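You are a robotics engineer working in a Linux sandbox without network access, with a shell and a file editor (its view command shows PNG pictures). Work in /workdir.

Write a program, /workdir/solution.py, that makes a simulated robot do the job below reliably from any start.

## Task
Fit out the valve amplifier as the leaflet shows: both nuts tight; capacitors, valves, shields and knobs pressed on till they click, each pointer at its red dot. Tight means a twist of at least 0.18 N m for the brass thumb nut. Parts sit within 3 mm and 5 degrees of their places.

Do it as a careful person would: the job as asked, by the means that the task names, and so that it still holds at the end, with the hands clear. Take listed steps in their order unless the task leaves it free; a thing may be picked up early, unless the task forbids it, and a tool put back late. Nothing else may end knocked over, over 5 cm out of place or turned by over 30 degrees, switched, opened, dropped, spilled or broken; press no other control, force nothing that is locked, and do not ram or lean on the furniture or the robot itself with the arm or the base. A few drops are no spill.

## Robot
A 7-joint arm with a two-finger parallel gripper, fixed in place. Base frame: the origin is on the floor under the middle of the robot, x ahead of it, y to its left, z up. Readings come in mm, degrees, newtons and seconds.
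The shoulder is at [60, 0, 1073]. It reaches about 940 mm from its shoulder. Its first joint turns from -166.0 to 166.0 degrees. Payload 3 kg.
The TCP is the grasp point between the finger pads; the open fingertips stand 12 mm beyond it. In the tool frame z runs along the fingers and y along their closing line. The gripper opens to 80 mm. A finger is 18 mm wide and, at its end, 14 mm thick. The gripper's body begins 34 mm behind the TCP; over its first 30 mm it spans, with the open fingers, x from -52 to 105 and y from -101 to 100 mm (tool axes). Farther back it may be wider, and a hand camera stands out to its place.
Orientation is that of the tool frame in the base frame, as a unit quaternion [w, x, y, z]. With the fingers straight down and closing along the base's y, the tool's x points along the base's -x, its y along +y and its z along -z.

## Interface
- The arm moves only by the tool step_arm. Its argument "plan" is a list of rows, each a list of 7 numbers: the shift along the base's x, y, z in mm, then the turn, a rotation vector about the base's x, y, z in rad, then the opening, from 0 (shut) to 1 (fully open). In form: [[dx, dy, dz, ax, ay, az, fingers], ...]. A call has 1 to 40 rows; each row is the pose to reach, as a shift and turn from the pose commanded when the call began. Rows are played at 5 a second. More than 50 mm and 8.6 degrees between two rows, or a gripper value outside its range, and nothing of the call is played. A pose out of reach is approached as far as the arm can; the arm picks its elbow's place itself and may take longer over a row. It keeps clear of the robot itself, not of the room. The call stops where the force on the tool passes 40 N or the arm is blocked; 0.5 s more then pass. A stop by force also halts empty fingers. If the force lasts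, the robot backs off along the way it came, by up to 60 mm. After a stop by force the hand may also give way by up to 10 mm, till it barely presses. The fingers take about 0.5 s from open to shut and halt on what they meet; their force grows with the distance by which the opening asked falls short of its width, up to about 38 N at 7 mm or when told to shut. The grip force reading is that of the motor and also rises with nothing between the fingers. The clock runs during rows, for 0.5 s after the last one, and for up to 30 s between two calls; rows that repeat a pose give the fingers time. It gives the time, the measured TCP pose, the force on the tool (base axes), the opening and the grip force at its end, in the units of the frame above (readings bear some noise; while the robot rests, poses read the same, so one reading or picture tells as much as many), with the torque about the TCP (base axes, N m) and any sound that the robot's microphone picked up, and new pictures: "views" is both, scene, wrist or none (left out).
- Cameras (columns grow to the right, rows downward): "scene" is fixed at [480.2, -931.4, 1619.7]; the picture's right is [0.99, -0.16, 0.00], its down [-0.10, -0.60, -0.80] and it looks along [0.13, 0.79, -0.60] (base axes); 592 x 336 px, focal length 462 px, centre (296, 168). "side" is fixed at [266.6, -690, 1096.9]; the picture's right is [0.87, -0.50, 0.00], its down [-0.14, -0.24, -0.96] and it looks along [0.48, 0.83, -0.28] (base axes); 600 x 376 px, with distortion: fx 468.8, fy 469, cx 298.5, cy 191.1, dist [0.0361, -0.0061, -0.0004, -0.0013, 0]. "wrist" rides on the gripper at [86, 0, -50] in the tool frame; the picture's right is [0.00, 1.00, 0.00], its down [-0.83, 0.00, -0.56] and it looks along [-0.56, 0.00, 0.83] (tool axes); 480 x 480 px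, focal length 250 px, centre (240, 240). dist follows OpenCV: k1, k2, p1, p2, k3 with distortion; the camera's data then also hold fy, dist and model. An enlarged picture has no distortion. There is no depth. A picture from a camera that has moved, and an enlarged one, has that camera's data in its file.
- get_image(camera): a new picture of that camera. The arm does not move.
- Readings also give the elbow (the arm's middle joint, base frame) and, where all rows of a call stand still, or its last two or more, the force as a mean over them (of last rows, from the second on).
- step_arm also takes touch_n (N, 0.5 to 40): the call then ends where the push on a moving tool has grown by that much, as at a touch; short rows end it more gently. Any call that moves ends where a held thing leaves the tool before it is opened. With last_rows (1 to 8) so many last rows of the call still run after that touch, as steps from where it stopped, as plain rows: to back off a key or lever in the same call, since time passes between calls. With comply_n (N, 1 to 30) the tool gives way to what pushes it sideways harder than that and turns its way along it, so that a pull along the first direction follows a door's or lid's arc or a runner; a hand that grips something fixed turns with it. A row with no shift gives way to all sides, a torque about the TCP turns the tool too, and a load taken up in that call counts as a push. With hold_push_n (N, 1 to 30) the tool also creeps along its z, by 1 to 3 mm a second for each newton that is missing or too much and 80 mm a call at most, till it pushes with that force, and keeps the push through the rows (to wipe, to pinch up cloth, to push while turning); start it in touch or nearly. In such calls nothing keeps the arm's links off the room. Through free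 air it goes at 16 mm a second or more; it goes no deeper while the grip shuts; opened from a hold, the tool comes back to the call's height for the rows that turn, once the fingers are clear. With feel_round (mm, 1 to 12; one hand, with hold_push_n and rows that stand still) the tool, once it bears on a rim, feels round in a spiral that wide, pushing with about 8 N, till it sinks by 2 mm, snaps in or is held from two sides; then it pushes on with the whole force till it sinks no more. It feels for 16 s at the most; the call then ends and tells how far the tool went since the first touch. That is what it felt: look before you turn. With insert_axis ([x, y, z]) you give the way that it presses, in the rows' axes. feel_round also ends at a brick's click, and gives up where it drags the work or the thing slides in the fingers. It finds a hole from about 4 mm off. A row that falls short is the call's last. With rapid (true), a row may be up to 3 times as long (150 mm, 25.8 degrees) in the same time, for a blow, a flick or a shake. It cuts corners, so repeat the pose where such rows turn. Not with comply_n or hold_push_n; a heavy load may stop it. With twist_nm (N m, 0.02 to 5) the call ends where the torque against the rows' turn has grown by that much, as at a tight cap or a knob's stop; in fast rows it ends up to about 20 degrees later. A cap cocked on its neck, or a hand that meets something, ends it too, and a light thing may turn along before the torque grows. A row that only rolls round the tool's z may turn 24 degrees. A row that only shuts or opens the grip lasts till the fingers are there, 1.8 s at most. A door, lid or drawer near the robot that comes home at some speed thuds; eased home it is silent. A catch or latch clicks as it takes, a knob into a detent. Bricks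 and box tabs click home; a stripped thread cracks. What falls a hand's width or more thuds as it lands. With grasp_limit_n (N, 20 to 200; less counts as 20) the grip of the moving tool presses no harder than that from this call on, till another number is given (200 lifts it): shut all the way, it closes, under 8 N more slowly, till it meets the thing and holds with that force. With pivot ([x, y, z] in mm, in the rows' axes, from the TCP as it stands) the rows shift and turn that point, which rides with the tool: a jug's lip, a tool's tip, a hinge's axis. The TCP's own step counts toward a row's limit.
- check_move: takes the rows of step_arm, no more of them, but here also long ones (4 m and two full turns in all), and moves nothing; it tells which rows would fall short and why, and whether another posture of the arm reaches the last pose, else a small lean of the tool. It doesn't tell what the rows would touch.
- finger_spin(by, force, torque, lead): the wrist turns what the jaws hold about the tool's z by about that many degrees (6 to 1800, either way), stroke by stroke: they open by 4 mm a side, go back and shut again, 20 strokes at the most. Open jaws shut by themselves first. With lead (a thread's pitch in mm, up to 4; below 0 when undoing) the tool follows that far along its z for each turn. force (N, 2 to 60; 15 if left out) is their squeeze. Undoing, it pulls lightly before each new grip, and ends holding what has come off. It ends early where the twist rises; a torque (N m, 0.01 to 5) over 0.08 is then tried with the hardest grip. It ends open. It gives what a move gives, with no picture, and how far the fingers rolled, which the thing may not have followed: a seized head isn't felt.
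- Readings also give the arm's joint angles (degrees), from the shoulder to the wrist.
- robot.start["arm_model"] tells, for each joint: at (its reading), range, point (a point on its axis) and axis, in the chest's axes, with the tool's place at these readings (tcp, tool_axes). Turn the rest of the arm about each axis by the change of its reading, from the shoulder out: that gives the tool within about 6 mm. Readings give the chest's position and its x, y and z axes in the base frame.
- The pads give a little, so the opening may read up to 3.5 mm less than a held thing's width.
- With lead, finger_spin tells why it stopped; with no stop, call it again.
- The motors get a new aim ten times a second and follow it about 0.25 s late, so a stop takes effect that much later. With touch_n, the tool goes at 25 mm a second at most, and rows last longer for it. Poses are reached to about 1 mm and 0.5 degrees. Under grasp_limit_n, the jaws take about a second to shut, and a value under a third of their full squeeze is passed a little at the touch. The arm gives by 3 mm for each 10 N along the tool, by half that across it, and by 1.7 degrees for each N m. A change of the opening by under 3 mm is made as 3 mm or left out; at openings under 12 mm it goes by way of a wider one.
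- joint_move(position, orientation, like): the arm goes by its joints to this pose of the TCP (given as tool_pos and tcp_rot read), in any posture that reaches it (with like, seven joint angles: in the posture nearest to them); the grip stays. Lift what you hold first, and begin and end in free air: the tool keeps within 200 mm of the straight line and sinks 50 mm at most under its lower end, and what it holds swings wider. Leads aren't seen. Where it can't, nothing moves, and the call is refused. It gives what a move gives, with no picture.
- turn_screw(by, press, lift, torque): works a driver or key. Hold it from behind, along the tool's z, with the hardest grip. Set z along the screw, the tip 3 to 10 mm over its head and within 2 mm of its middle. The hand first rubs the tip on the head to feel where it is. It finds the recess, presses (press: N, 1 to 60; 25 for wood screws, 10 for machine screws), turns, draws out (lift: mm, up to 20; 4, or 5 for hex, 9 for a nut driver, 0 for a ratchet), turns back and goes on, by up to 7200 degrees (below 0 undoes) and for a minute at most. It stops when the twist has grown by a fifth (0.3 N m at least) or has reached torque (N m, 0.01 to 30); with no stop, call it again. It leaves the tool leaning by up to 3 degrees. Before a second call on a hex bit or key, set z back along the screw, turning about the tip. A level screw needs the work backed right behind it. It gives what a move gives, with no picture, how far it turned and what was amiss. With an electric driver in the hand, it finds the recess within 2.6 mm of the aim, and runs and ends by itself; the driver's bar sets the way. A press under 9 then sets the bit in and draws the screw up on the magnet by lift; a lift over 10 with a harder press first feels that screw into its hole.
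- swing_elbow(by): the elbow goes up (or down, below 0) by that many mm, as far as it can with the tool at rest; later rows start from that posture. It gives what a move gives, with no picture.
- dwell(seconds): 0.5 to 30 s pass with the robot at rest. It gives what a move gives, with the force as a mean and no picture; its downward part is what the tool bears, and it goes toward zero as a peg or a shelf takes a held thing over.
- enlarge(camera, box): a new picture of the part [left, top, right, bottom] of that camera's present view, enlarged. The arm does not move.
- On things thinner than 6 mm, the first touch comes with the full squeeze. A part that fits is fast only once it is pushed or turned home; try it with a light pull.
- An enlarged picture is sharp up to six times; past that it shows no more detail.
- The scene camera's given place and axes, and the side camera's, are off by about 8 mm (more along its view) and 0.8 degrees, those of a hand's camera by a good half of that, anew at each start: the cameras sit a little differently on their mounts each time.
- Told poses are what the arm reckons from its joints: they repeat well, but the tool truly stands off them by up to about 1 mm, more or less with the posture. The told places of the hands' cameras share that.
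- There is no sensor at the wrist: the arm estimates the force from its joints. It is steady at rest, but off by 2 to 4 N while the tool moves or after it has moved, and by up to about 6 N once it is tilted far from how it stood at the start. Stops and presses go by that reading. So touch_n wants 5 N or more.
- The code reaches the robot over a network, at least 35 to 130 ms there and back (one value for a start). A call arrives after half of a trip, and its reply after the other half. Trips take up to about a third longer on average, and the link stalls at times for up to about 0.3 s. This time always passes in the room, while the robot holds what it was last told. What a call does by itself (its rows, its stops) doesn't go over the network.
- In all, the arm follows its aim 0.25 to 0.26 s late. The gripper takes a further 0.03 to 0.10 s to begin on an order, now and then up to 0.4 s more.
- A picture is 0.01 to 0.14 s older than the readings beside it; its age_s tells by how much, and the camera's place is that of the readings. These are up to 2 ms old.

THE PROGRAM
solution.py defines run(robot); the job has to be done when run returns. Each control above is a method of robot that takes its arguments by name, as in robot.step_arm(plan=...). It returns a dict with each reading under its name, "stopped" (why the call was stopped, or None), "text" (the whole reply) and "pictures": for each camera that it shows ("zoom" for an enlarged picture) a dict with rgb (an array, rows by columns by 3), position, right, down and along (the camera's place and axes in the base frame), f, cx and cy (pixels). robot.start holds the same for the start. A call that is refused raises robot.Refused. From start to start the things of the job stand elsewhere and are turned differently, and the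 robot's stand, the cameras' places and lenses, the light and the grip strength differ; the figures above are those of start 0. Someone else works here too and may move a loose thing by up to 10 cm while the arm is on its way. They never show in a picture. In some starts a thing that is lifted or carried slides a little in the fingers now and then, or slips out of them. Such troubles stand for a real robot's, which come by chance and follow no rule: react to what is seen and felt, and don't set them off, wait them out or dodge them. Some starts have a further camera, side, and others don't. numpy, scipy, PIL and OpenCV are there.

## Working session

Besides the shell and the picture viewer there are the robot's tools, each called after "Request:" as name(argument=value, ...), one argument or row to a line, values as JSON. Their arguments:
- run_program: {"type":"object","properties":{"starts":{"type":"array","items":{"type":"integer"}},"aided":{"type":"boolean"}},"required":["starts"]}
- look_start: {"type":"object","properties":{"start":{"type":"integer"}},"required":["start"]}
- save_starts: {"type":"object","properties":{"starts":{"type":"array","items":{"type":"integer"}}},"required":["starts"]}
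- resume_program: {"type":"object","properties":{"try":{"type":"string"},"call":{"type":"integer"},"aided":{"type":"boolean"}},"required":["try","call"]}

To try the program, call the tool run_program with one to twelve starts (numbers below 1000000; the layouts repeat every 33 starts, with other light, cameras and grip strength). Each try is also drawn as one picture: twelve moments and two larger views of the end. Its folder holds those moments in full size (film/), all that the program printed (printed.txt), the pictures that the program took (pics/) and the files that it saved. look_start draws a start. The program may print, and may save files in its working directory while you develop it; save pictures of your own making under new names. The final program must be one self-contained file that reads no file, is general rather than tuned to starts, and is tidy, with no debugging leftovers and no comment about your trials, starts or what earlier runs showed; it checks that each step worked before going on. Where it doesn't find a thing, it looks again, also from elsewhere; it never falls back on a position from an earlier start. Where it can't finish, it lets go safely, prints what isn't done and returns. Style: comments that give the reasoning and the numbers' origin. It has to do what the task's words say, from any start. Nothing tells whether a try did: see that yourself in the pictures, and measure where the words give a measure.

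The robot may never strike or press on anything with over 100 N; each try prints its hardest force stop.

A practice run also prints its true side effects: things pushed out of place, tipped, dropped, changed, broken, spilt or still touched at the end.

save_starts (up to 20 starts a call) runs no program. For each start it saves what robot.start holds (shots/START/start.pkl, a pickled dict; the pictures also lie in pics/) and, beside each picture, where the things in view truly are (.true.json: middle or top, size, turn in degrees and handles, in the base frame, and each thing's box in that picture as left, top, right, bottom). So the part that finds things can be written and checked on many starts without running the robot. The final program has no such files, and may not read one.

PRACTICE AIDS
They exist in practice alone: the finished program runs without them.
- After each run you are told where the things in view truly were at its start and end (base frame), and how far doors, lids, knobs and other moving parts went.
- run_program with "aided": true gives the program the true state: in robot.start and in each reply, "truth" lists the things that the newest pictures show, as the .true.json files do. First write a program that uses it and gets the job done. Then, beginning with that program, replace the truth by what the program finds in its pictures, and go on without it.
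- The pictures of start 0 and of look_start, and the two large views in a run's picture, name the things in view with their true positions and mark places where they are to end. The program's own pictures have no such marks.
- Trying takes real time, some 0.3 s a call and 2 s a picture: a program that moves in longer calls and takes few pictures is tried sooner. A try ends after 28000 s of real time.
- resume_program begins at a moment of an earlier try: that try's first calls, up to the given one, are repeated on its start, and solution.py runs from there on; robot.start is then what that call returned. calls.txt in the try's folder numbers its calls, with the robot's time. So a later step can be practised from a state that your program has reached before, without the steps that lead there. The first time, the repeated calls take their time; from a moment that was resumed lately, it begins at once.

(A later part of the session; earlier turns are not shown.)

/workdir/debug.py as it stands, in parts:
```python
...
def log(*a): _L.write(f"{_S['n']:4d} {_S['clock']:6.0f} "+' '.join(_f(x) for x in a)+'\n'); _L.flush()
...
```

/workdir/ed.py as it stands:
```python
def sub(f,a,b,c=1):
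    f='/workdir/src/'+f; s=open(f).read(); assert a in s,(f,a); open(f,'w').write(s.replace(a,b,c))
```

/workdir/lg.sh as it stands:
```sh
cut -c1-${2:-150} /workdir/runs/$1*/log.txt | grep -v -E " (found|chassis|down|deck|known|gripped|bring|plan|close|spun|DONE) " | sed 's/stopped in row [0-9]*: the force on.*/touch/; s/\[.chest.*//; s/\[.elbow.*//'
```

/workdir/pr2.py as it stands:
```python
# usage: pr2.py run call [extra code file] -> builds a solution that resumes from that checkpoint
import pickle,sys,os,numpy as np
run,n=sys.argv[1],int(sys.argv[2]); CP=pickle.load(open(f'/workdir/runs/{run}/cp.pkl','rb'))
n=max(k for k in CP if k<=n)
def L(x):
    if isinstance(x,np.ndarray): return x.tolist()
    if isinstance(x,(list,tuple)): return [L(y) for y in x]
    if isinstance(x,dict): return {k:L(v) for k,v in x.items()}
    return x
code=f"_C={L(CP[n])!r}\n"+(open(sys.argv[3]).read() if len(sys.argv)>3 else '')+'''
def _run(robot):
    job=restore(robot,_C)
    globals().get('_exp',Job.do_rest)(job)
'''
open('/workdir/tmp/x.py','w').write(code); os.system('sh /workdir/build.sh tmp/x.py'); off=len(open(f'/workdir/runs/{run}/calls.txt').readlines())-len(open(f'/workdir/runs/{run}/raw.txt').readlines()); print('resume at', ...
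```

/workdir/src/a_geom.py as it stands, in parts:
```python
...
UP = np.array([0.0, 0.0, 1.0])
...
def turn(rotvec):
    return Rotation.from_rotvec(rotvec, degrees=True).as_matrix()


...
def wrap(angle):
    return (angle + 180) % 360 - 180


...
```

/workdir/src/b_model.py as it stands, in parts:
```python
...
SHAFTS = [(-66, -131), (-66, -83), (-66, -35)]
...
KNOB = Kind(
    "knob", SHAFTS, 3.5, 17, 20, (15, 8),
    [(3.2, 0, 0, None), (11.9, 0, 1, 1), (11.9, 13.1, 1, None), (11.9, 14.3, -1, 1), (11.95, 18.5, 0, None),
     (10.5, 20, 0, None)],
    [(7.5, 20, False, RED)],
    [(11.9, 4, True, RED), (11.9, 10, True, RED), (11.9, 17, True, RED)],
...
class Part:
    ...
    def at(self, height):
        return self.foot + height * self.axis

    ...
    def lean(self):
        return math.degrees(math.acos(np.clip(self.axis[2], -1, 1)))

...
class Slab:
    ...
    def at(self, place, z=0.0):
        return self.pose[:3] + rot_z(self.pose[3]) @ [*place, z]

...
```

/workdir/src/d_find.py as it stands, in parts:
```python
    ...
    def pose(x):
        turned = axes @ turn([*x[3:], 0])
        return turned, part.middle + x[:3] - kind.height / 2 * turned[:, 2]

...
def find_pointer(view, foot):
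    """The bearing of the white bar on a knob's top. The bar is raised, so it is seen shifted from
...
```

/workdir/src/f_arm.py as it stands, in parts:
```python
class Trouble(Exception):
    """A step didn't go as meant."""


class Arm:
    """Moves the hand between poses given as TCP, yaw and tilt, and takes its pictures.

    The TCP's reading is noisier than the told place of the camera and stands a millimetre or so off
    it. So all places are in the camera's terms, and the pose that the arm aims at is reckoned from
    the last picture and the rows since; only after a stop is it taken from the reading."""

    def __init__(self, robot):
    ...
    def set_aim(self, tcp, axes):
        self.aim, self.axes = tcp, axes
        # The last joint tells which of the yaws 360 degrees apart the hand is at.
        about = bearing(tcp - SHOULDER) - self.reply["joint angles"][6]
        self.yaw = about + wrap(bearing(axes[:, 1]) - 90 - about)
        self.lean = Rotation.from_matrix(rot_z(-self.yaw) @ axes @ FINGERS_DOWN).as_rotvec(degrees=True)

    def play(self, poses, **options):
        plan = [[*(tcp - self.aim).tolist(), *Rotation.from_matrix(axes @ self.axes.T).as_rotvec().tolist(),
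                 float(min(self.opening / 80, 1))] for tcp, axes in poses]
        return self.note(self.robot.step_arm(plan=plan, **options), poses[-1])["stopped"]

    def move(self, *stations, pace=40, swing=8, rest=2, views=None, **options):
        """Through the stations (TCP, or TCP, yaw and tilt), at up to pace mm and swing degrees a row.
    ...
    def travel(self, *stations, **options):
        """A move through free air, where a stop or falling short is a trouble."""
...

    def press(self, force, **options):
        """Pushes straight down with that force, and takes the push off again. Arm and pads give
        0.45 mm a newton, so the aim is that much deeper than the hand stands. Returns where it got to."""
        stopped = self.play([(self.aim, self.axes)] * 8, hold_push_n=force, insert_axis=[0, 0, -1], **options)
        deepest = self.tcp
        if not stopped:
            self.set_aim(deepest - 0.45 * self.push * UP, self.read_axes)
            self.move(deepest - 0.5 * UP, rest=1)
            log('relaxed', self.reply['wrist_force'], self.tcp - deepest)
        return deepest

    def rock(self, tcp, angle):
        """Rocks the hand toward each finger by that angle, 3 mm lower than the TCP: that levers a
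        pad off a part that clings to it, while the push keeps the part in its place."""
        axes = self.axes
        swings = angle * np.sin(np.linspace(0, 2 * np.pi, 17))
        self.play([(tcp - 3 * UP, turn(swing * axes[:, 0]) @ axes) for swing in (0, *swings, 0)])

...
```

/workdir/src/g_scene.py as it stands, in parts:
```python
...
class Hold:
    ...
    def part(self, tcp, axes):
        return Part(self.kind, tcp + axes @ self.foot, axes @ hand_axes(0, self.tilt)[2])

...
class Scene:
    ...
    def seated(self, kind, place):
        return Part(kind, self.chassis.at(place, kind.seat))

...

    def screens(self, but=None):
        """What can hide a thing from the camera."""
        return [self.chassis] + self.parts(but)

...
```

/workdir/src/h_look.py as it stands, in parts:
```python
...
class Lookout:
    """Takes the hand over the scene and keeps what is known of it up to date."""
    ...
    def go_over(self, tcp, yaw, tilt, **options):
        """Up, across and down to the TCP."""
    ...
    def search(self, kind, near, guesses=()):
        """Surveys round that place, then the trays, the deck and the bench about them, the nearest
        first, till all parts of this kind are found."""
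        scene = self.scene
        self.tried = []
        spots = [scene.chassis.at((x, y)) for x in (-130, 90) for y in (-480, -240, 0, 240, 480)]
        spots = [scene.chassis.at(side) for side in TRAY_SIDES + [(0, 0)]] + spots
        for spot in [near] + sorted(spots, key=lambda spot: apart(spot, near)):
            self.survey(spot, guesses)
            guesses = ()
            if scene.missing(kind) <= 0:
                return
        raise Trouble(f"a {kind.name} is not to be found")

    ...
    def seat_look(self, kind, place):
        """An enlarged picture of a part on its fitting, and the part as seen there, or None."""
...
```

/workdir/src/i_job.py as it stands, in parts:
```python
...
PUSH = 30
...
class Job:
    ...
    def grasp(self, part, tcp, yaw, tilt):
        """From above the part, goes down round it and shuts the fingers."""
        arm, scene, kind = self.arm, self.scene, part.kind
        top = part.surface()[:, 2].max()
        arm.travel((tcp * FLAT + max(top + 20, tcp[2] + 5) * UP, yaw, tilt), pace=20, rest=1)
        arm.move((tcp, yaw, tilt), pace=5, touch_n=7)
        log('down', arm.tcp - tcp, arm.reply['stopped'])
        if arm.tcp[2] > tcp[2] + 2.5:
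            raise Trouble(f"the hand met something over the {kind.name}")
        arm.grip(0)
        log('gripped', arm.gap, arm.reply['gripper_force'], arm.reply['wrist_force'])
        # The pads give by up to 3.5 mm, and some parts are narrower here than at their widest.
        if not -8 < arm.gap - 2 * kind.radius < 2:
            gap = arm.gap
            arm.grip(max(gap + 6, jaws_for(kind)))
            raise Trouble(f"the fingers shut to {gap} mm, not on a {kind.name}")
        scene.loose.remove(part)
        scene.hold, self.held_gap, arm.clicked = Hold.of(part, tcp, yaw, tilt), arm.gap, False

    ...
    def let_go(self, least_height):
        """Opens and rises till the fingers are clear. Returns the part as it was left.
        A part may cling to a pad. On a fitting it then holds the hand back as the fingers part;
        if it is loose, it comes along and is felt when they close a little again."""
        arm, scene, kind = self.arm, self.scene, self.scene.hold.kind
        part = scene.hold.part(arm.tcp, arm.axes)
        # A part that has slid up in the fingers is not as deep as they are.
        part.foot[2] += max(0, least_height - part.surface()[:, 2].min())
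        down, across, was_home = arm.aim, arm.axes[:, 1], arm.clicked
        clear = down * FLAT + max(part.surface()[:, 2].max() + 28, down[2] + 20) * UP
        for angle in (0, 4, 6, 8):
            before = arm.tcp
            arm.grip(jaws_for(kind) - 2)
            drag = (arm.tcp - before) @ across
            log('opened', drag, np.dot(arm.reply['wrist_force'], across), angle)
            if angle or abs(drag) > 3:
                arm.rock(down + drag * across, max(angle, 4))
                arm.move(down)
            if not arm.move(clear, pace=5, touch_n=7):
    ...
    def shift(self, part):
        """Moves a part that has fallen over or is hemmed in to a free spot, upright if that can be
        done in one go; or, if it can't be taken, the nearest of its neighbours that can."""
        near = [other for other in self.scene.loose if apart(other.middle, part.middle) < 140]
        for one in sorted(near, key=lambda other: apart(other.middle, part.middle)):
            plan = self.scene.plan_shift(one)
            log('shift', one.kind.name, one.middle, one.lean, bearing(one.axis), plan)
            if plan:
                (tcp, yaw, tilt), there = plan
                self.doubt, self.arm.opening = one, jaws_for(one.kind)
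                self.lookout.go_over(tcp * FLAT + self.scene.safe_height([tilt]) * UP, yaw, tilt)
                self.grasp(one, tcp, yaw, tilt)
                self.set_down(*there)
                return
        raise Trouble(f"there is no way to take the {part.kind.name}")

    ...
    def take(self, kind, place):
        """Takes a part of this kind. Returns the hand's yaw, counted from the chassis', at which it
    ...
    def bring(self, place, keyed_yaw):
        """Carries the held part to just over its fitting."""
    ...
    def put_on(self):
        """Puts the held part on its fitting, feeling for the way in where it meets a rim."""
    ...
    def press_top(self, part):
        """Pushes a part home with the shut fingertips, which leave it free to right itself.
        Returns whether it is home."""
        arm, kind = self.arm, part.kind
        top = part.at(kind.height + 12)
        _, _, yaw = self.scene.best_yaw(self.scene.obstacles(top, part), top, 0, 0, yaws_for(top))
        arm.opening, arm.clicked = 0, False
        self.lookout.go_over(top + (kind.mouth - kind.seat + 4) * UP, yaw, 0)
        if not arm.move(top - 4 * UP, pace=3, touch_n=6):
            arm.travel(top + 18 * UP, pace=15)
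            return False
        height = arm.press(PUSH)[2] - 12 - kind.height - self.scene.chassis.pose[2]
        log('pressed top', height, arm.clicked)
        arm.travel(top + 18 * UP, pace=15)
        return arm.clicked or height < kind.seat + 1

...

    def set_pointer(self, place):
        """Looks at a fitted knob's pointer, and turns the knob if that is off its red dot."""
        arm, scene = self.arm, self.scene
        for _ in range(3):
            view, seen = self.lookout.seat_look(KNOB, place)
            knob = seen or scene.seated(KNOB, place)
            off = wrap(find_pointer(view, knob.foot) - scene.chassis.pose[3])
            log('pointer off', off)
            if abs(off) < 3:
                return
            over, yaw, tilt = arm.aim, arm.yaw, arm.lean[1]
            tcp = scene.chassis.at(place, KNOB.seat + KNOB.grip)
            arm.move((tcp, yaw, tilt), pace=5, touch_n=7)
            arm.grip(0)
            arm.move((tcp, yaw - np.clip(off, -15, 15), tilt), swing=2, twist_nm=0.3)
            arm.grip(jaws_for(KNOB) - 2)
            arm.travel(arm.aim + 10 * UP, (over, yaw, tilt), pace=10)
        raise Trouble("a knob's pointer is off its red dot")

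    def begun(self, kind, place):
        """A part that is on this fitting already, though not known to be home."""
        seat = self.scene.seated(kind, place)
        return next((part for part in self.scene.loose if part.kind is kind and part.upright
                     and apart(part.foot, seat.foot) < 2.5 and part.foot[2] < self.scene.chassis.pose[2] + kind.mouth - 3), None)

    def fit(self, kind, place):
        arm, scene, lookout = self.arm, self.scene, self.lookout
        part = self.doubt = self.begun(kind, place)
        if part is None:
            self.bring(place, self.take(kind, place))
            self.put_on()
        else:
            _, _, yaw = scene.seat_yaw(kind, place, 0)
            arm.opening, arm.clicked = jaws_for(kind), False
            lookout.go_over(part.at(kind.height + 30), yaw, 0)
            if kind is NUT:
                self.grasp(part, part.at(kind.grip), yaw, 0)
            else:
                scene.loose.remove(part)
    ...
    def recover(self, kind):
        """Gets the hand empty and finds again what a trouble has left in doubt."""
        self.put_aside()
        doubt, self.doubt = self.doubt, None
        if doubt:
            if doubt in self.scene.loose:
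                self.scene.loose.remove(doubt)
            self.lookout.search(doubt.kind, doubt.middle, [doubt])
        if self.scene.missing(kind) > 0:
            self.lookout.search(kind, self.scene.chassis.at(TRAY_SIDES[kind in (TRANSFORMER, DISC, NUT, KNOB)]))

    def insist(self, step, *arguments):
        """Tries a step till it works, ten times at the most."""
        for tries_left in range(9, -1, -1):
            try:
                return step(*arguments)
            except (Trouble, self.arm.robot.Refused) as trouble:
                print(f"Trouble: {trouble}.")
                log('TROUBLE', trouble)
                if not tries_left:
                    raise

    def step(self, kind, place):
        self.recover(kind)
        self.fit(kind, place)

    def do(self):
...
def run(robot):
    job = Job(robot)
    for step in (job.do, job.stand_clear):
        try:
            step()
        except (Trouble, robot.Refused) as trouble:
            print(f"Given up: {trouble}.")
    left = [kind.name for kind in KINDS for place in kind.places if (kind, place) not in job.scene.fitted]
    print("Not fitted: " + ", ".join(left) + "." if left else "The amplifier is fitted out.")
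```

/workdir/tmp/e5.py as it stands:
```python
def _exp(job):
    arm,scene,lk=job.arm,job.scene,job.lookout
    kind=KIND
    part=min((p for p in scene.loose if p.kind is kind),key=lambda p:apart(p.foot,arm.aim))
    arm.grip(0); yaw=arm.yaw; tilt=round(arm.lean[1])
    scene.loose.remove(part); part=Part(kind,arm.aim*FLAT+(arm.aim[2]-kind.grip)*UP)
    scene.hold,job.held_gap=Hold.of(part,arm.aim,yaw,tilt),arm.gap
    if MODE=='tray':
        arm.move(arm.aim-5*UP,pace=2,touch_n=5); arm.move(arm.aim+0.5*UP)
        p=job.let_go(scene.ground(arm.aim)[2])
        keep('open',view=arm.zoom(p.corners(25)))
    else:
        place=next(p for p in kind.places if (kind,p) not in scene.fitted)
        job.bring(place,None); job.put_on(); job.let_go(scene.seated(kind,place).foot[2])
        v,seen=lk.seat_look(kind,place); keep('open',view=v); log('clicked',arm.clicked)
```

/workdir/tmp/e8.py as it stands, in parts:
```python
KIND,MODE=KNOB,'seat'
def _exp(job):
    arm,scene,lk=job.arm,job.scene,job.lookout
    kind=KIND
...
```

Request:
resume_program(
  try="034_start5",
  call=137,
)

```text
start 5: the program ran to its end; ended at 239 s after 13 calls; force stops 0; side effects: none; picture: runs/041_start5/film.png
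truly, at the start (base frame, mm): amplifier chassis middle [601.0, 64.0, 794.0], turned -93.0 degrees; ring transformer middle [684.0, -222.0, 763.0], turned -92.0 degrees; clamp disc middle [604.0, -220.0, 749.0], turned -92.0 degrees; ring transformer middle [680.0, -326.0, 763.0], turned -92.0 degrees; clamp disc middle [600.0, -323.0, 749.0], turned -92.0 degrees; small valve middle [572.0, 454.0, 773.0], turned -92.0 degrees; valve shield middle [504.0, 457.0, 776.0], turned -92.0 degrees; small valve middle [569.0, 382.0, 773.0], turned -92.0 degrees; valve shield middle [501.0, 385.0, 776.0], turned -92.0 degrees; small valve middle [567.0, 310.0, 773.0], turned -92.0 degrees; valve shield middle [499.0, 313.0, 776.0], turned -92.0 degrees; rectifier valve middle [640.0, 452.0, 791.0], turned -92.0 degrees; power valve middle [637.0, 380.0, 786.0], turned -92.0 degrees; power valve middle [634.0, 308.0, 786.0], turned -92.0 degrees; can capacitor middle [708.0, 449.0, 770.0], turned -92.0 degrees; can capacitor middle [702.0, 305.0, 770.0], turned -92.0 degrees
truly, at the end (base frame, mm): amplifier chassis middle [601.0, 63.0, 794.0], turned -93.0 degrees; ring transformer middle [684.0, -222.0, 763.0], turned -92.0 degrees; clamp disc middle [604.0, -220.0, 749.0], turned -92.0 degrees; ring transformer middle [680.0, -326.0, 763.0], turned -92.0 degrees; clamp disc middle [600.0, -323.0, 749.0], turned -92.0 degrees; small valve middle [572.0, 454.0, 773.0], turned -92.0 degrees; valve shield middle [504.0, 457.0, 776.0], turned -92.0 degrees; small valve middle [569.0, 382.0, 773.0], turned -92.0 degrees; valve shield middle [501.0, 385.0, 776.0], turned -92.0 degrees; small valve middle [567.0, 310.0, 773.0], turned -92.0 degrees; valve shield middle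 [499.0, 313.0, 776.0], turned -92.0 degrees; rectifier valve middle [640.0, 452.0, 791.0], turned -92.0 degrees; power valve middle [637.0, 380.0, 786.0], turned -92.0 degrees; power valve middle [634.0, 308.0, 786.0], turned -92.0 degrees; can capacitor middle [708.0, 449.0, 770.0], turned -92.0 degrees; can capacitor middle [702.0, 305.0, 770.0], turned -92.0 degrees
```

```bash
cd /workdir; cut -c1-170 runs/041_start5/log.txt; python3 - <<'E'
from ed import sub
sub('f_arm.py','''by that angle, 3 mm lower than the TCP: that levers a
        pad''','''by that angle, as many mm lower than the TCP: that
        levers a pad''')
sub('f_arm.py',"(tcp - 3 * UP, turn(swing","(tcp - angle * UP, turn(swing")
sub('i_job.py',"for angle in (0, 4, 6, 8)","for angle in (0, 4, 7, 10)")
E
(echo "KIND,MODE=SHIELD,'tray'"; cat tmp/e5.py) > tmp/e8.py; python3 pr2.py 027_start0 241 tmp/e8.py
```

```text
   2    217 bring 14.45 -2.91 None
   4    222 deck [0.41 0.29 0.31 0.21] 0.84
   6    227 lowered 5.06 [-1.7, -3.7, 3.7] stopped in row 8: the force on the tool changed by as much as was asked; the commanded pose now lies on the row's line, as far 
   8    231 relaxed [-0.2, -5.4, -5.8] [0.  0.1 0.1]
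   8    231 pressed 3.86 True
   9    233 opened 0.00 -3.11 0
  13    238 seat knob [-0.87 -0.87  0.47] 0.95 0.33
  13    238 clicked True
resume at 241 fitted 14
```

Request:
resume_program(
  try="027_start0",
  call=247,
)

```text
start 0: the program crashed; ended at 992 s after 30 calls; force stops 0; side effects: va shield2 is still touched; picture: runs/042_start0/film.png
truly, at the start (base frame, mm): amplifier chassis middle [698.0, 122.0, 794.0], turned -92.0 degrees; ring transformer middle [799.0, -148.0, 763.0], turned -91.0 degrees; clamp disc middle [719.0, -147.0, 749.0], turned -91.0 degrees; ring transformer middle [798.0, -252.0, 763.0], turned -91.0 degrees; clamp disc middle [718.0, -251.0, 749.0], turned -91.0 degrees; small valve middle [666.0, 502.0, 773.0], turned -90.0 degrees; valve shield middle [598.0, 502.0, 776.0], turned -90.0 degrees; small valve middle [666.0, 430.0, 773.0], turned -90.0 degrees; valve shield middle [598.0, 430.0, 776.0], turned -90.0 degrees; small valve middle [666.0, 358.0, 773.0], turned -90.0 degrees; valve shield middle [598.0, 358.0, 776.0], turned -90.0 degrees; rectifier valve middle [734.0, 502.0, 791.0], turned -90.0 degrees; power valve middle [734.0, 430.0, 786.0], turned -90.0 degrees; power valve middle [734.0, 358.0, 786.0], turned -90.0 degrees; can capacitor middle [802.0, 502.0, 770.0], turned -90.0 degrees; can capacitor middle [802.0, 358.0, 770.0], turned -90.0 degrees
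truly, at the end (base frame, mm): amplifier chassis middle [697.0, 122.0, 794.0], turned -91.0 degrees; ring transformer middle [754.0, 6.0, 810.0], turned -59.0 degrees; clamp disc middle [754.0, 7.0, 832.0], turned -38.0 degrees; ring transformer middle [761.0, 237.0, 810.0], turned -43.0 degrees; clamp disc middle [761.0, 236.0, 832.0], turned -40.0 degrees; small valve middle [634.0, 249.0, 822.0], turned -40.0 degrees; valve shield middle [539.0, 503.0, 776.0], turned -90.0 degrees; small valve middle [633.0, 196.0, 822.0], turned -141.0 degrees; valve shield middle [540.0, 431.0, 776.0], turned -90.0 degrees; small valve middle [632.0, 143.0, 822.0], turned -96.0 degrees; valve shield middle [538.0, 359.0, 776.0], turned -90.0 degrees; rectifier valve middle [695.0, 198.0, 840.0], turned -112.0 degrees; power valve middle [693.0, 123.0, 835.0], turned -117.0 degrees; power valve middle [691.0, 48.0, 835.0], turned -118.0 degrees; can capacitor middle [762.0, 151.0, 817.0], turned -72.0 degrees; can capacitor middle [760.0, 91.0, 817.0], turned -98.0 degrees
Traceback (most recent call last):
  File "solution.py", line 1958, in run
    try: _run(_S['robot'])
         ~~~~^^^^^^^^^^^^^
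  File "solution.py", line 1995, in _run
    globals().get('_exp',Job.do_rest)(job)
    ~~~~~~~~~~~~~~~~~~~~~~~~~~~~~~~~~^^^^^
  File "solution.py", line 1986, in _exp
    p=job.let_go(scene.ground(arm.aim)[2])
  File "solution.py", line 1589, in let_go
    raise Trouble(f"the {kind.name} clings to the fingers")
<run_path>.Trouble: the shield clings to the fingers
```

```bash
cd /workdir; cut -c1-170 runs/042_start0/log.txt | head -20
```

```text
   5    931 opened 0.00 -0.16 0
   7    936 CLINGS 25.20 [-0.8, -0.4, 0.0] [ 0.3  0.2 34.3] False
  10    942 opened 0.00 -1.00 4
  14    953 CLINGS 25.20 [0.3, -0.1, -1.0] [ 0.6  0.  34.2] False
  17    959 opened -0.14 -0.71 7
  21    970 CLINGS 25.20 [-0.2, -0.2, 0.1] [ 0.3  0.2 34. ] False
  24    976 opened 0.00 0.31 10
  28    987 CLINGS 25.20 [0.2, -0.2, -1.2] [ 0.5  0.  34.3] False
  30    992 Traceback (most recent call last):
  File "solution.py", line 1958, in run
    try: _run(_S['robot'])
         ~~~~^^^^^^^^^^^^^
  File "solution.py", line 1995, in _run
    globals().get('_exp',Job.do_rest)(job)
    ~~~~~~~~~~~~~~~~~~~~~~~~~~~~~~~~~^^^^^
  File "solution.py", line 1986, in _exp
    p=job.let_go(scene.ground(arm.aim)[2])
  File "solution.py", line 1589, in let_go
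    raise Trouble(f"the {kind.name} clings to the fingers")
<run_path>.Trouble: the shield clings to the fingers
```

```bash
cd /workdir; python3 - <<'E'
from ed import sub
sub('f_arm.py','''by that angle, as many mm lower than the TCP: that
        levers a pad off a part that clings to it, while the push keeps the part in its place."""''','''by that angle, 3 mm lower than the TCP: that levers a
        pad off a part that clings to it, while the push keeps the part on its fitting."""''')
sub('f_arm.py',"(tcp - angle * UP, turn(swing","(tcp - 3 * UP, turn(swing")
sub('i_job.py',"for angle in (0, 4, 7, 10)","for angle in (0, 5, 8)")
s=open('src/f_arm.py').read()
a=s.index("    def press("); b=s.index("    def rock(")
s=s[:a]+'''    def press(self, force, **options):
        """Pushes straight down with that force, and takes the push off again. Returns where it got to."""
        stopped = self.play([(self.aim, self.axes)] * 8, hold_push_n=force, insert_axis=[0, 0, -1], **options)
        deepest = self.tcp
        # The arm gives 0.3 mm a newton, more when it is stretched; two goes ease it without a pull.
        for _ in range(0 if stopped else 2):
            self.set_aim(self.tcp - 0.3 * max(self.push, 0) * UP, self.read_axes)
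            self.move(self.tcp, rest=1)
            log('relaxed', self.reply['wrist_force'], self.tcp - deepest)
        return deepest

'''+s[b:]
s=s.replace('''    """A step didn't go as meant."""
''','''    """A step didn't go as meant."""


class Clinging(Trouble):
    """A part doesn't come off the fingers, which hold it still."""


class Hopeless(Exception):
    """Trying again is of no use."""
''')
open('src/f_arm.py','w').write(s)
sub('i_job.py','raise Trouble(f"the {kind.name} clings to','raise Clinging(f"the {kind.name} clings to')
sub('h_look.py','raise Trouble(f"a {kind.name} is not to be found")','raise Hopeless(f"a {kind.name} is not to be found")')
sub('i_job.py','''        raise Trouble(f"there is no way to take the {part.kind.name}")''','''        self.doubt = part
        raise Trouble(f"there is no way to take the {part.kind.name}")''')
sub('i_job.py','''        """Tries a step till it works, ten times at the most."""
        for tries_left in range(9, -1, -1):
            try:
                return step(*arguments)
            except (Trouble, self.arm.robot.Refused) as trouble:
                print(f"Trouble: {trouble}.")
                log('TROUBLE', trouble)
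                if not tries_left:
                    raise

    def step(self, kind, place):
        self.recover(kind)
        self.fit(kind, place)
''','''        """Tries a step till it works: ten times at the most, and four with the same trouble."""
        troubles = []
        while True:
            try:
                return step(*arguments)
            except (Trouble, self.arm.robot.Refused) as trouble:
                print(f"Trouble: {trouble}.")
                log('TROUBLE', trouble)
                troubles.append(str(trouble))
                if len(troubles) == 10 or troubles.count(str(trouble)) == 4:
                    raise Hopeless(trouble) from trouble

    def step(self, kind, place):
        try:
            self.recover(kind)
        except Clinging:
            # Its fitting gives the part the hold that a tray doesn't.
            if self.scene.hold.kind is not kind:
                raise
        self.fit(kind, place)
''')
sub('i_job.py','''        part = self.doubt = self.begun(kind, place)
        if part is None:
            self.bring(place, self.take(kind, place))
''','''        part = self.doubt = self.begun(kind, place)
        if part is None:
            self.bring(place, None if scene.hold else self.take(kind, place))
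''')
sub('i_job.py',"except (Trouble, robot.Refused) as trouble:\n            print(f\"Given","except (Trouble, Hopeless, robot.Refused) as trouble:\n            print(f\"Given")
E
cat > tmp/e9.py <<'E'
def _exp(job):
    arm,scene,lk=job.arm,job.scene,job.lookout
    for place,off in zip(SHAFTS,(8,-25,100)):
        k=job.take(KNOB,place)
        job.bring(place,k); arm.move((arm.aim,arm.yaw+off,0)); job.put_on(); job.let_go(scene.seated(KNOB,place).foot[2])
        try: job.set_pointer(place)
        except Trouble as t: log(t)
        scene.fitted.append((KNOB,place))
E
python3 pr2.py 027_start5 20 tmp/e9.py
```

```text
resume at 11 fitted 0
```

Request:
resume_program(
  try="027_start5",
  call=11,
)

```text
start 5: the program ran to its end; ended at 259 s after 101 calls; force stops 0; side effects: none; picture: runs/043_start5/film.png
truly, at the start (base frame, mm): amplifier chassis middle [601.0, 64.0, 794.0], turned -93.0 degrees; ring transformer middle [684.0, -222.0, 763.0], turned -92.0 degrees; clamp disc middle [604.0, -220.0, 749.0], turned -92.0 degrees; ring transformer middle [680.0, -326.0, 763.0], turned -92.0 degrees; clamp disc middle [600.0, -323.0, 749.0], turned -92.0 degrees; small valve middle [572.0, 454.0, 773.0], turned -92.0 degrees; valve shield middle [504.0, 457.0, 776.0], turned -92.0 degrees; small valve middle [569.0, 382.0, 773.0], turned -92.0 degrees; valve shield middle [501.0, 385.0, 776.0], turned -92.0 degrees; small valve middle [567.0, 310.0, 773.0], turned -92.0 degrees; valve shield middle [499.0, 313.0, 776.0], turned -92.0 degrees; rectifier valve middle [640.0, 452.0, 791.0], turned -92.0 degrees; power valve middle [637.0, 380.0, 786.0], turned -92.0 degrees; power valve middle [634.0, 308.0, 786.0], turned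 -92.0 degrees; can capacitor middle [708.0, 449.0, 770.0], turned -92.0 degrees; can capacitor middle [702.0, 305.0, 770.0], turned -92.0 degrees
truly, at the end (base frame, mm): amplifier chassis middle [601.0, 64.0, 794.0], turned -93.0 degrees; ring transformer middle [684.0, -222.0, 763.0], turned -92.0 degrees; clamp disc middle [604.0, -220.0, 749.0], turned -92.0 degrees; ring transformer middle [680.0, -326.0, 763.0], turned -92.0 degrees; clamp disc middle [600.0, -323.0, 749.0], turned -92.0 degrees; small valve middle [572.0, 454.0, 773.0], turned -92.0 degrees; valve shield middle [504.0, 457.0, 776.0], turned -92.0 degrees; small valve middle [569.0, 382.0, 773.0], turned -92.0 degrees; valve shield middle [501.0, 385.0, 776.0], turned -92.0 degrees; small valve middle [567.0, 310.0, 773.0], turned -92.0 degrees; valve shield middle [499.0, 313.0, 776.0], turned -92.0 degrees; rectifier valve middle [640.0, 452.0, 791.0], turned -92.0 degrees; power valve middle [637.0, 380.0, 786.0], turned -92.0 degrees; power valve middle [634.0, 308.0, 786.0], turned -92.0 degrees; can capacitor middle [708.0, 449.0, 770.0], turned -92.0 degrees; can capacitor middle [702.0, 305.0, 770.0], turned -92.0 degrees
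```

```bash
cd /workdir; sh lg.sh 043 170; grep twist_nm runs/043_start5/raw.txt | cut -c1-330
```

```text
   4     53 pointer 33.54 2.35 33.32 -10
   6     60 pointer again 33.20
  14     78 lowered 16.96 [-1.1, -2.3, 2.3] touch
  15     83 felt 2 5.90 False [0.1, -3.2, 5.0] 
  17     86 relaxed [-0.7, -3.2, 5.4] [0.1 0.  0. ]
  18     87 relaxed [0.2, -3.0, 1.2] [0. 0. 0.]
  18     87 pressed 4.01 False
  19     89 opened 0.10 -3.08 0
  23     95 seat knob [-0.55 -0.22  0.17] 0.97 0.12
  23     95 pointer off 8.21
  29    106 seat knob [-0.44  0.55  0.35] 0.95 0.11
  29    106 pointer off 0.27
  32    111 pointer -21.92 13.39 23.48 0
  34    117 pointer again -22.08
  42    137 lowered 4.82 [-0.5, -0.3, 0.1] touch
  44    140 relaxed [-0.6, -0.3, 7.5] [0. 0. 0.]
  45    141 relaxed [1.4, -0.4, 2.2] [0.  0.  0.1]
  45    141 pressed 3.42 True
  46    143 opened -0.25 -0.70 0
  50    149 seat knob [-0.12 -0.19  0.58] 0.95 0.13
  50    149 pointer off -24.53
  56    161 seat knob [-0.29  0.12  0.6 ] 0.96 0.21
  56    161 pointer off -10.07
  62    172 seat knob [-0.16  0.01  0.51] 0.94 0.21
  62    172 pointer off -0.12
  65    178 pointer 58.63 3.30 110.22 0
  67    186 pointer again 58.18
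  76    210 lowered 4.67 [-1.4, -2.0, 2.3] touch
  78    214 relaxed [-3.6, -2.4, 6.4] [ 0.1 -0.1  0. ]
  79    215 relaxed [-1.6, -2.1, 1.2] [ 0.1 -0.1  0. ]
  79    215 pressed 3.37 True
  80    216 opened 0.05 2.60 0
  84    222 seat knob [-0.16  0.09  0.63] 0.94 0.64
  84    222 pointer off 99.55
  90    234 seat knob [-0.42 -0.2   0.53] 0.94 0.63
  90    234 pointer off 84.02
  96    247 seat knob [-0.3  -0.12  0.55] 0.95 0.75
  96    247 pointer off 68.72
 101    259 a knob's pointer is off its red dot
26 102.0 step_arm {'twist_nm': 0.3} [529.0, -63.9, 814.9] F[-1.4, -3.9, 1.2] T[0.47, -0.17, -0.12] g23.0 j[14.2, 18.2, -19.4, 141.9, 16.5, 21.3, -16.8] []
53 156.8 step_arm {'twist_nm': 0.3} [531.2, -15.3, 814.8] F[-0.3, -2.9, 1.5] T[0.24, -0.06, -0.07] g23.0 j[12.0, 17.3, -12.2, 142.2, 10.4, 21.2, -42.5] []
59 168.4 step_arm {'twist_nm': 0.3} [531.2, -15.1, 814.8] F[-0.6, -2.8, 0.4] T[0.23, -0.17, 0.05] g22.6 j[11.9, 17.3, -12.2, 142.2, 10.4, 21.2, -37.5] []
87 230.4 step_arm {'twist_nm': 0.3} [532.8, 32.8, 815.4] F[0.2, -3.2, 1.6] T[0.38, -0.05, 0.01] g23.0 j[-9.6, 17.4, 12.1, 141.8, -9.3, 21.4, -124.0] []
93 243.2 step_arm {'twist_nm': 0.3} [533.5, 32.3, 815.2] F[-2.6, -6.1, 0.9] T[0.18, -0.12, 0.07] g22.6 j[-9.5, 17.6, 11.9, 141.6, -9.6, 21.7, -123.5] []
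99 255.1 step_arm {'twist_nm': 0.3} [533.3, 32.4, 815.9] F[-0.8, -0.2, 5.2] T[-0.02, 0.08, -0.1] g23.0 j[-9.4, 17.4, 11.8, 141.8, -9.7, 21.5, -123.6] []
```

```bash
cd /workdir; sed -n '13,29p' runs/043_start5/raw.txt | cut -c1-400 | sed 's/j\[[^]]*\]//'; grep -h "pressed top" runs/02*/log.txt | awk '{print $5,$6}' | sort -n | tr '\n' ';'
```

```text
13 75.9 step_arm {} [529.8, -63.7, 835.0] F[0.1, -2.3, 1.4] T[0.23, -0.16, -0.04] g23.0  []
14 77.5 step_arm {'touch_n': 6} [529.5, -63.5, 827.9] F[-1.1, -2.3, 2.3] T[0.23, -0.23, 0.05] g23.0  ["stopped in row 5: the force on the tool changed by as much as was asked; the commanded pose now lies on the row's line, as far along as the tool got"]
15 82.6 step_arm {'hold_push_n': 30, 'insert_axis': [0, 0, -1], 'feel_round': 2} [530.4, -63.9, 816.9] F[0.1, -3.2, 5.0] T[0.32, -0.12, -0.04] g23.0  ['the tool went since the first touch: [0.8, -0.3, -11.2]', 'stopped in row 8: it sank and bears again, or is held from two sides; the commanded pose is now the measured one']
16 84.8 step_arm {'hold_push_n': 30, 'insert_axis': [0, 0, -1]} [530.5, -63.9, 815.0] F[-9.6, -1.9, 30.6] T[0.36, -0.04, -0.02] g23.0  []
17 86.1 step_arm {} [530.6, -63.9, 815.0] F[-0.7, -3.2, 5.4] T[0.27, -0.11, -0.04] g23.0  []
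18 87.3 step_arm {} [530.5, -63.9, 815.0] F[0.2, -3.0, 1.2] T[0.25, -0.07, -0.03] g23.0  []
19 88.7 step_arm {} [530.5, -63.8, 815.0] F[-0.1, -3.1, 0.6] T[0.26, -0.07, -0.03] g33.9  []
20 91.8 step_arm {'touch_n': 7} [530.8, -64.0, 846.1] F[-0.2, -3.5, 0.5] T[0.3, -0.1, -0.15] g33.9  []
21 93.2 step_arm {} [530.8, -64.0, 846.1] F[-0.2, -3.5, 0.5] T[0.29, -0.1, -0.15] g14.8  []
22 94.7 step_arm {} [530.8, -64.0, 846.1] F[-0.1, -3.5, 0.5] T[0.3, -0.1, -0.15] g35.9  []
23 94.7 enlarge {'camera': 'wrist', 'box': [191, 212, 299, 320]} None FNone TNone gNone jNone ['4.45 times; it has an f, cx and cy of its own']
24 97.9 step_arm {'touch_n': 7} [529.1, -63.4, 814.9] F[-1.2, -2.9, 0.6] T[0.24, -0.22, -0.06] g35.9  []
25 99.3 step_arm {} [529.1, -63.4, 814.9] F[-1.2, -3.0, 0.6] T[0.29, -0.18, -0.08] g23.0  []
26 102.0 step_arm {'twist_nm': 0.3} [529.0, -63.9, 814.9] F[-1.4, -3.9, 1.2] T[0.47, -0.17, -0.12] g23.0  []
27 103.4 step_arm {} [529.0, -63.9, 815.0] F[-1.3, -4.3, 0.8] T[0.47, -0.24, -0.08] g33.9  []
28 106.0 step_arm {} [531.0, -63.6, 846.8] F[-0.1, -1.8, 2.5] T[0.19, -0.06, -0.05] g33.9  []
29 106.0 enlarge {'camera': 'wrist', 'box': [191, 212, 299, 320]} None FNone TNone gNone jNone ['4.45 times; it has an f, cx and cy of its own']
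0.21 True;0.45 True;0.56 True;0.57 True;0.61 True;0.67 True;0.77 True;1.06 True;1.16 True;1.18 True;1.18 True;1.32 True;1.34 True;
```

```bash
cd /workdir; python3 - <<'E'
from ed import sub
s=open('src/i_job.py').read()
a=s.index("    def set_pointer("); b=s.index("    def begun(")
s=s[:a]+'''    def set_pointer(self, place):
        """Looks at a fitted knob's pointer, and turns the knob if that is off its red dot. The
        valves leave the hand room for 15 degrees at a go."""
        arm, scene = self.arm, self.scene
        for _ in range(15):
            view, seen = self.lookout.seat_look(KNOB, place)
            knob = scene.seated(KNOB, place)
            off = wrap(find_pointer(view, (seen or knob).foot) - scene.chassis.pose[3])
            log('pointer off', off)
            if abs(off) < 2.5:
                return
            tcp, yaw, tilt = knob.at(KNOB.grip), arm.yaw, arm.lean[1]
            self.grasp(knob, tcp, yaw, tilt)
            arm.clicked = True
            arm.move((tcp, yaw - np.clip(off, -15, 15), tilt), swing=2, twist_nm=0.3)
            self.let_go(knob.foot[2])
            if not arm.clicked:
                raise Trouble("a knob came off as it was turned")
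            arm.travel((arm.aim, yaw, tilt))
        raise Trouble("a knob's pointer is off its red dot")

'''+s[b:]
open('src/i_job.py','w').write(s)
sub('i_job.py',"        scene.loose.remove(part)\n        scene.hold, self","        scene.forget(part)\n        scene.hold, self")
sub('i_job.py','''            if doubt in self.scene.loose:
                self.scene.loose.remove(doubt)
''','''            self.scene.forget(doubt)
''')
sub('i_job.py',"                scene.loose.remove(part)\n        if scene.hold:","                scene.forget(part)\n        if scene.hold:")
sub('h_look.py',"scene.loose.remove(part)","scene.forget(part)")
sub('g_scene.py','''    def screens(''','''    def forget(self, part):
        self.loose = [other for other in self.loose if other is not part]

    def screens(''')
sub('i_job.py','''        height = arm.press(PUSH)[2] - 12 - kind.height - self.scene.chassis.pose[2]
        log('pressed top', height, arm.clicked)
        arm.travel(top + 18 * UP, pace=15)
''','''        for force in (PUSH, PUSH + 6):
            if not arm.clicked:
                height = arm.press(force)[2] - 12 - kind.height - self.scene.chassis.pose[2]
                log('pressed top', force, height, arm.clicked)
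        arm.travel(top + 18 * UP, pace=15)
        # A part that is at its seat and stays silent under both pushes has clicked earlier.
''')
sub('i_job.py',"        arm.opening, arm.clicked = 0, False\n        self.lookout.go_over(top + (kind","        arm.opening, arm.clicked, height = 0, False, kind.seat\n        self.lookout.go_over(top + (kind")
E
cat >> debug.py <<'E'
_survey=Lookout.survey
def _sv(self,*a,**k):
    _S['sv']=_S.get('sv',0)+1
    if _S['sv']>9: raise Hopeless('dev budget')
    log('SURVEY',a[0]); return _survey(self,*a,**k)
Lookout.survey=_sv
E
sed -i 's/    r=_S\[.robot.\].get_image(camera=.scene.)/    if not _S["robot"].start.get("truth"): return\n&/' debug.py; sed -i 's/|DONE) /|DONE|relaxed|opened) /' lg.sh; sh build.sh
```

```text
(no output)
```

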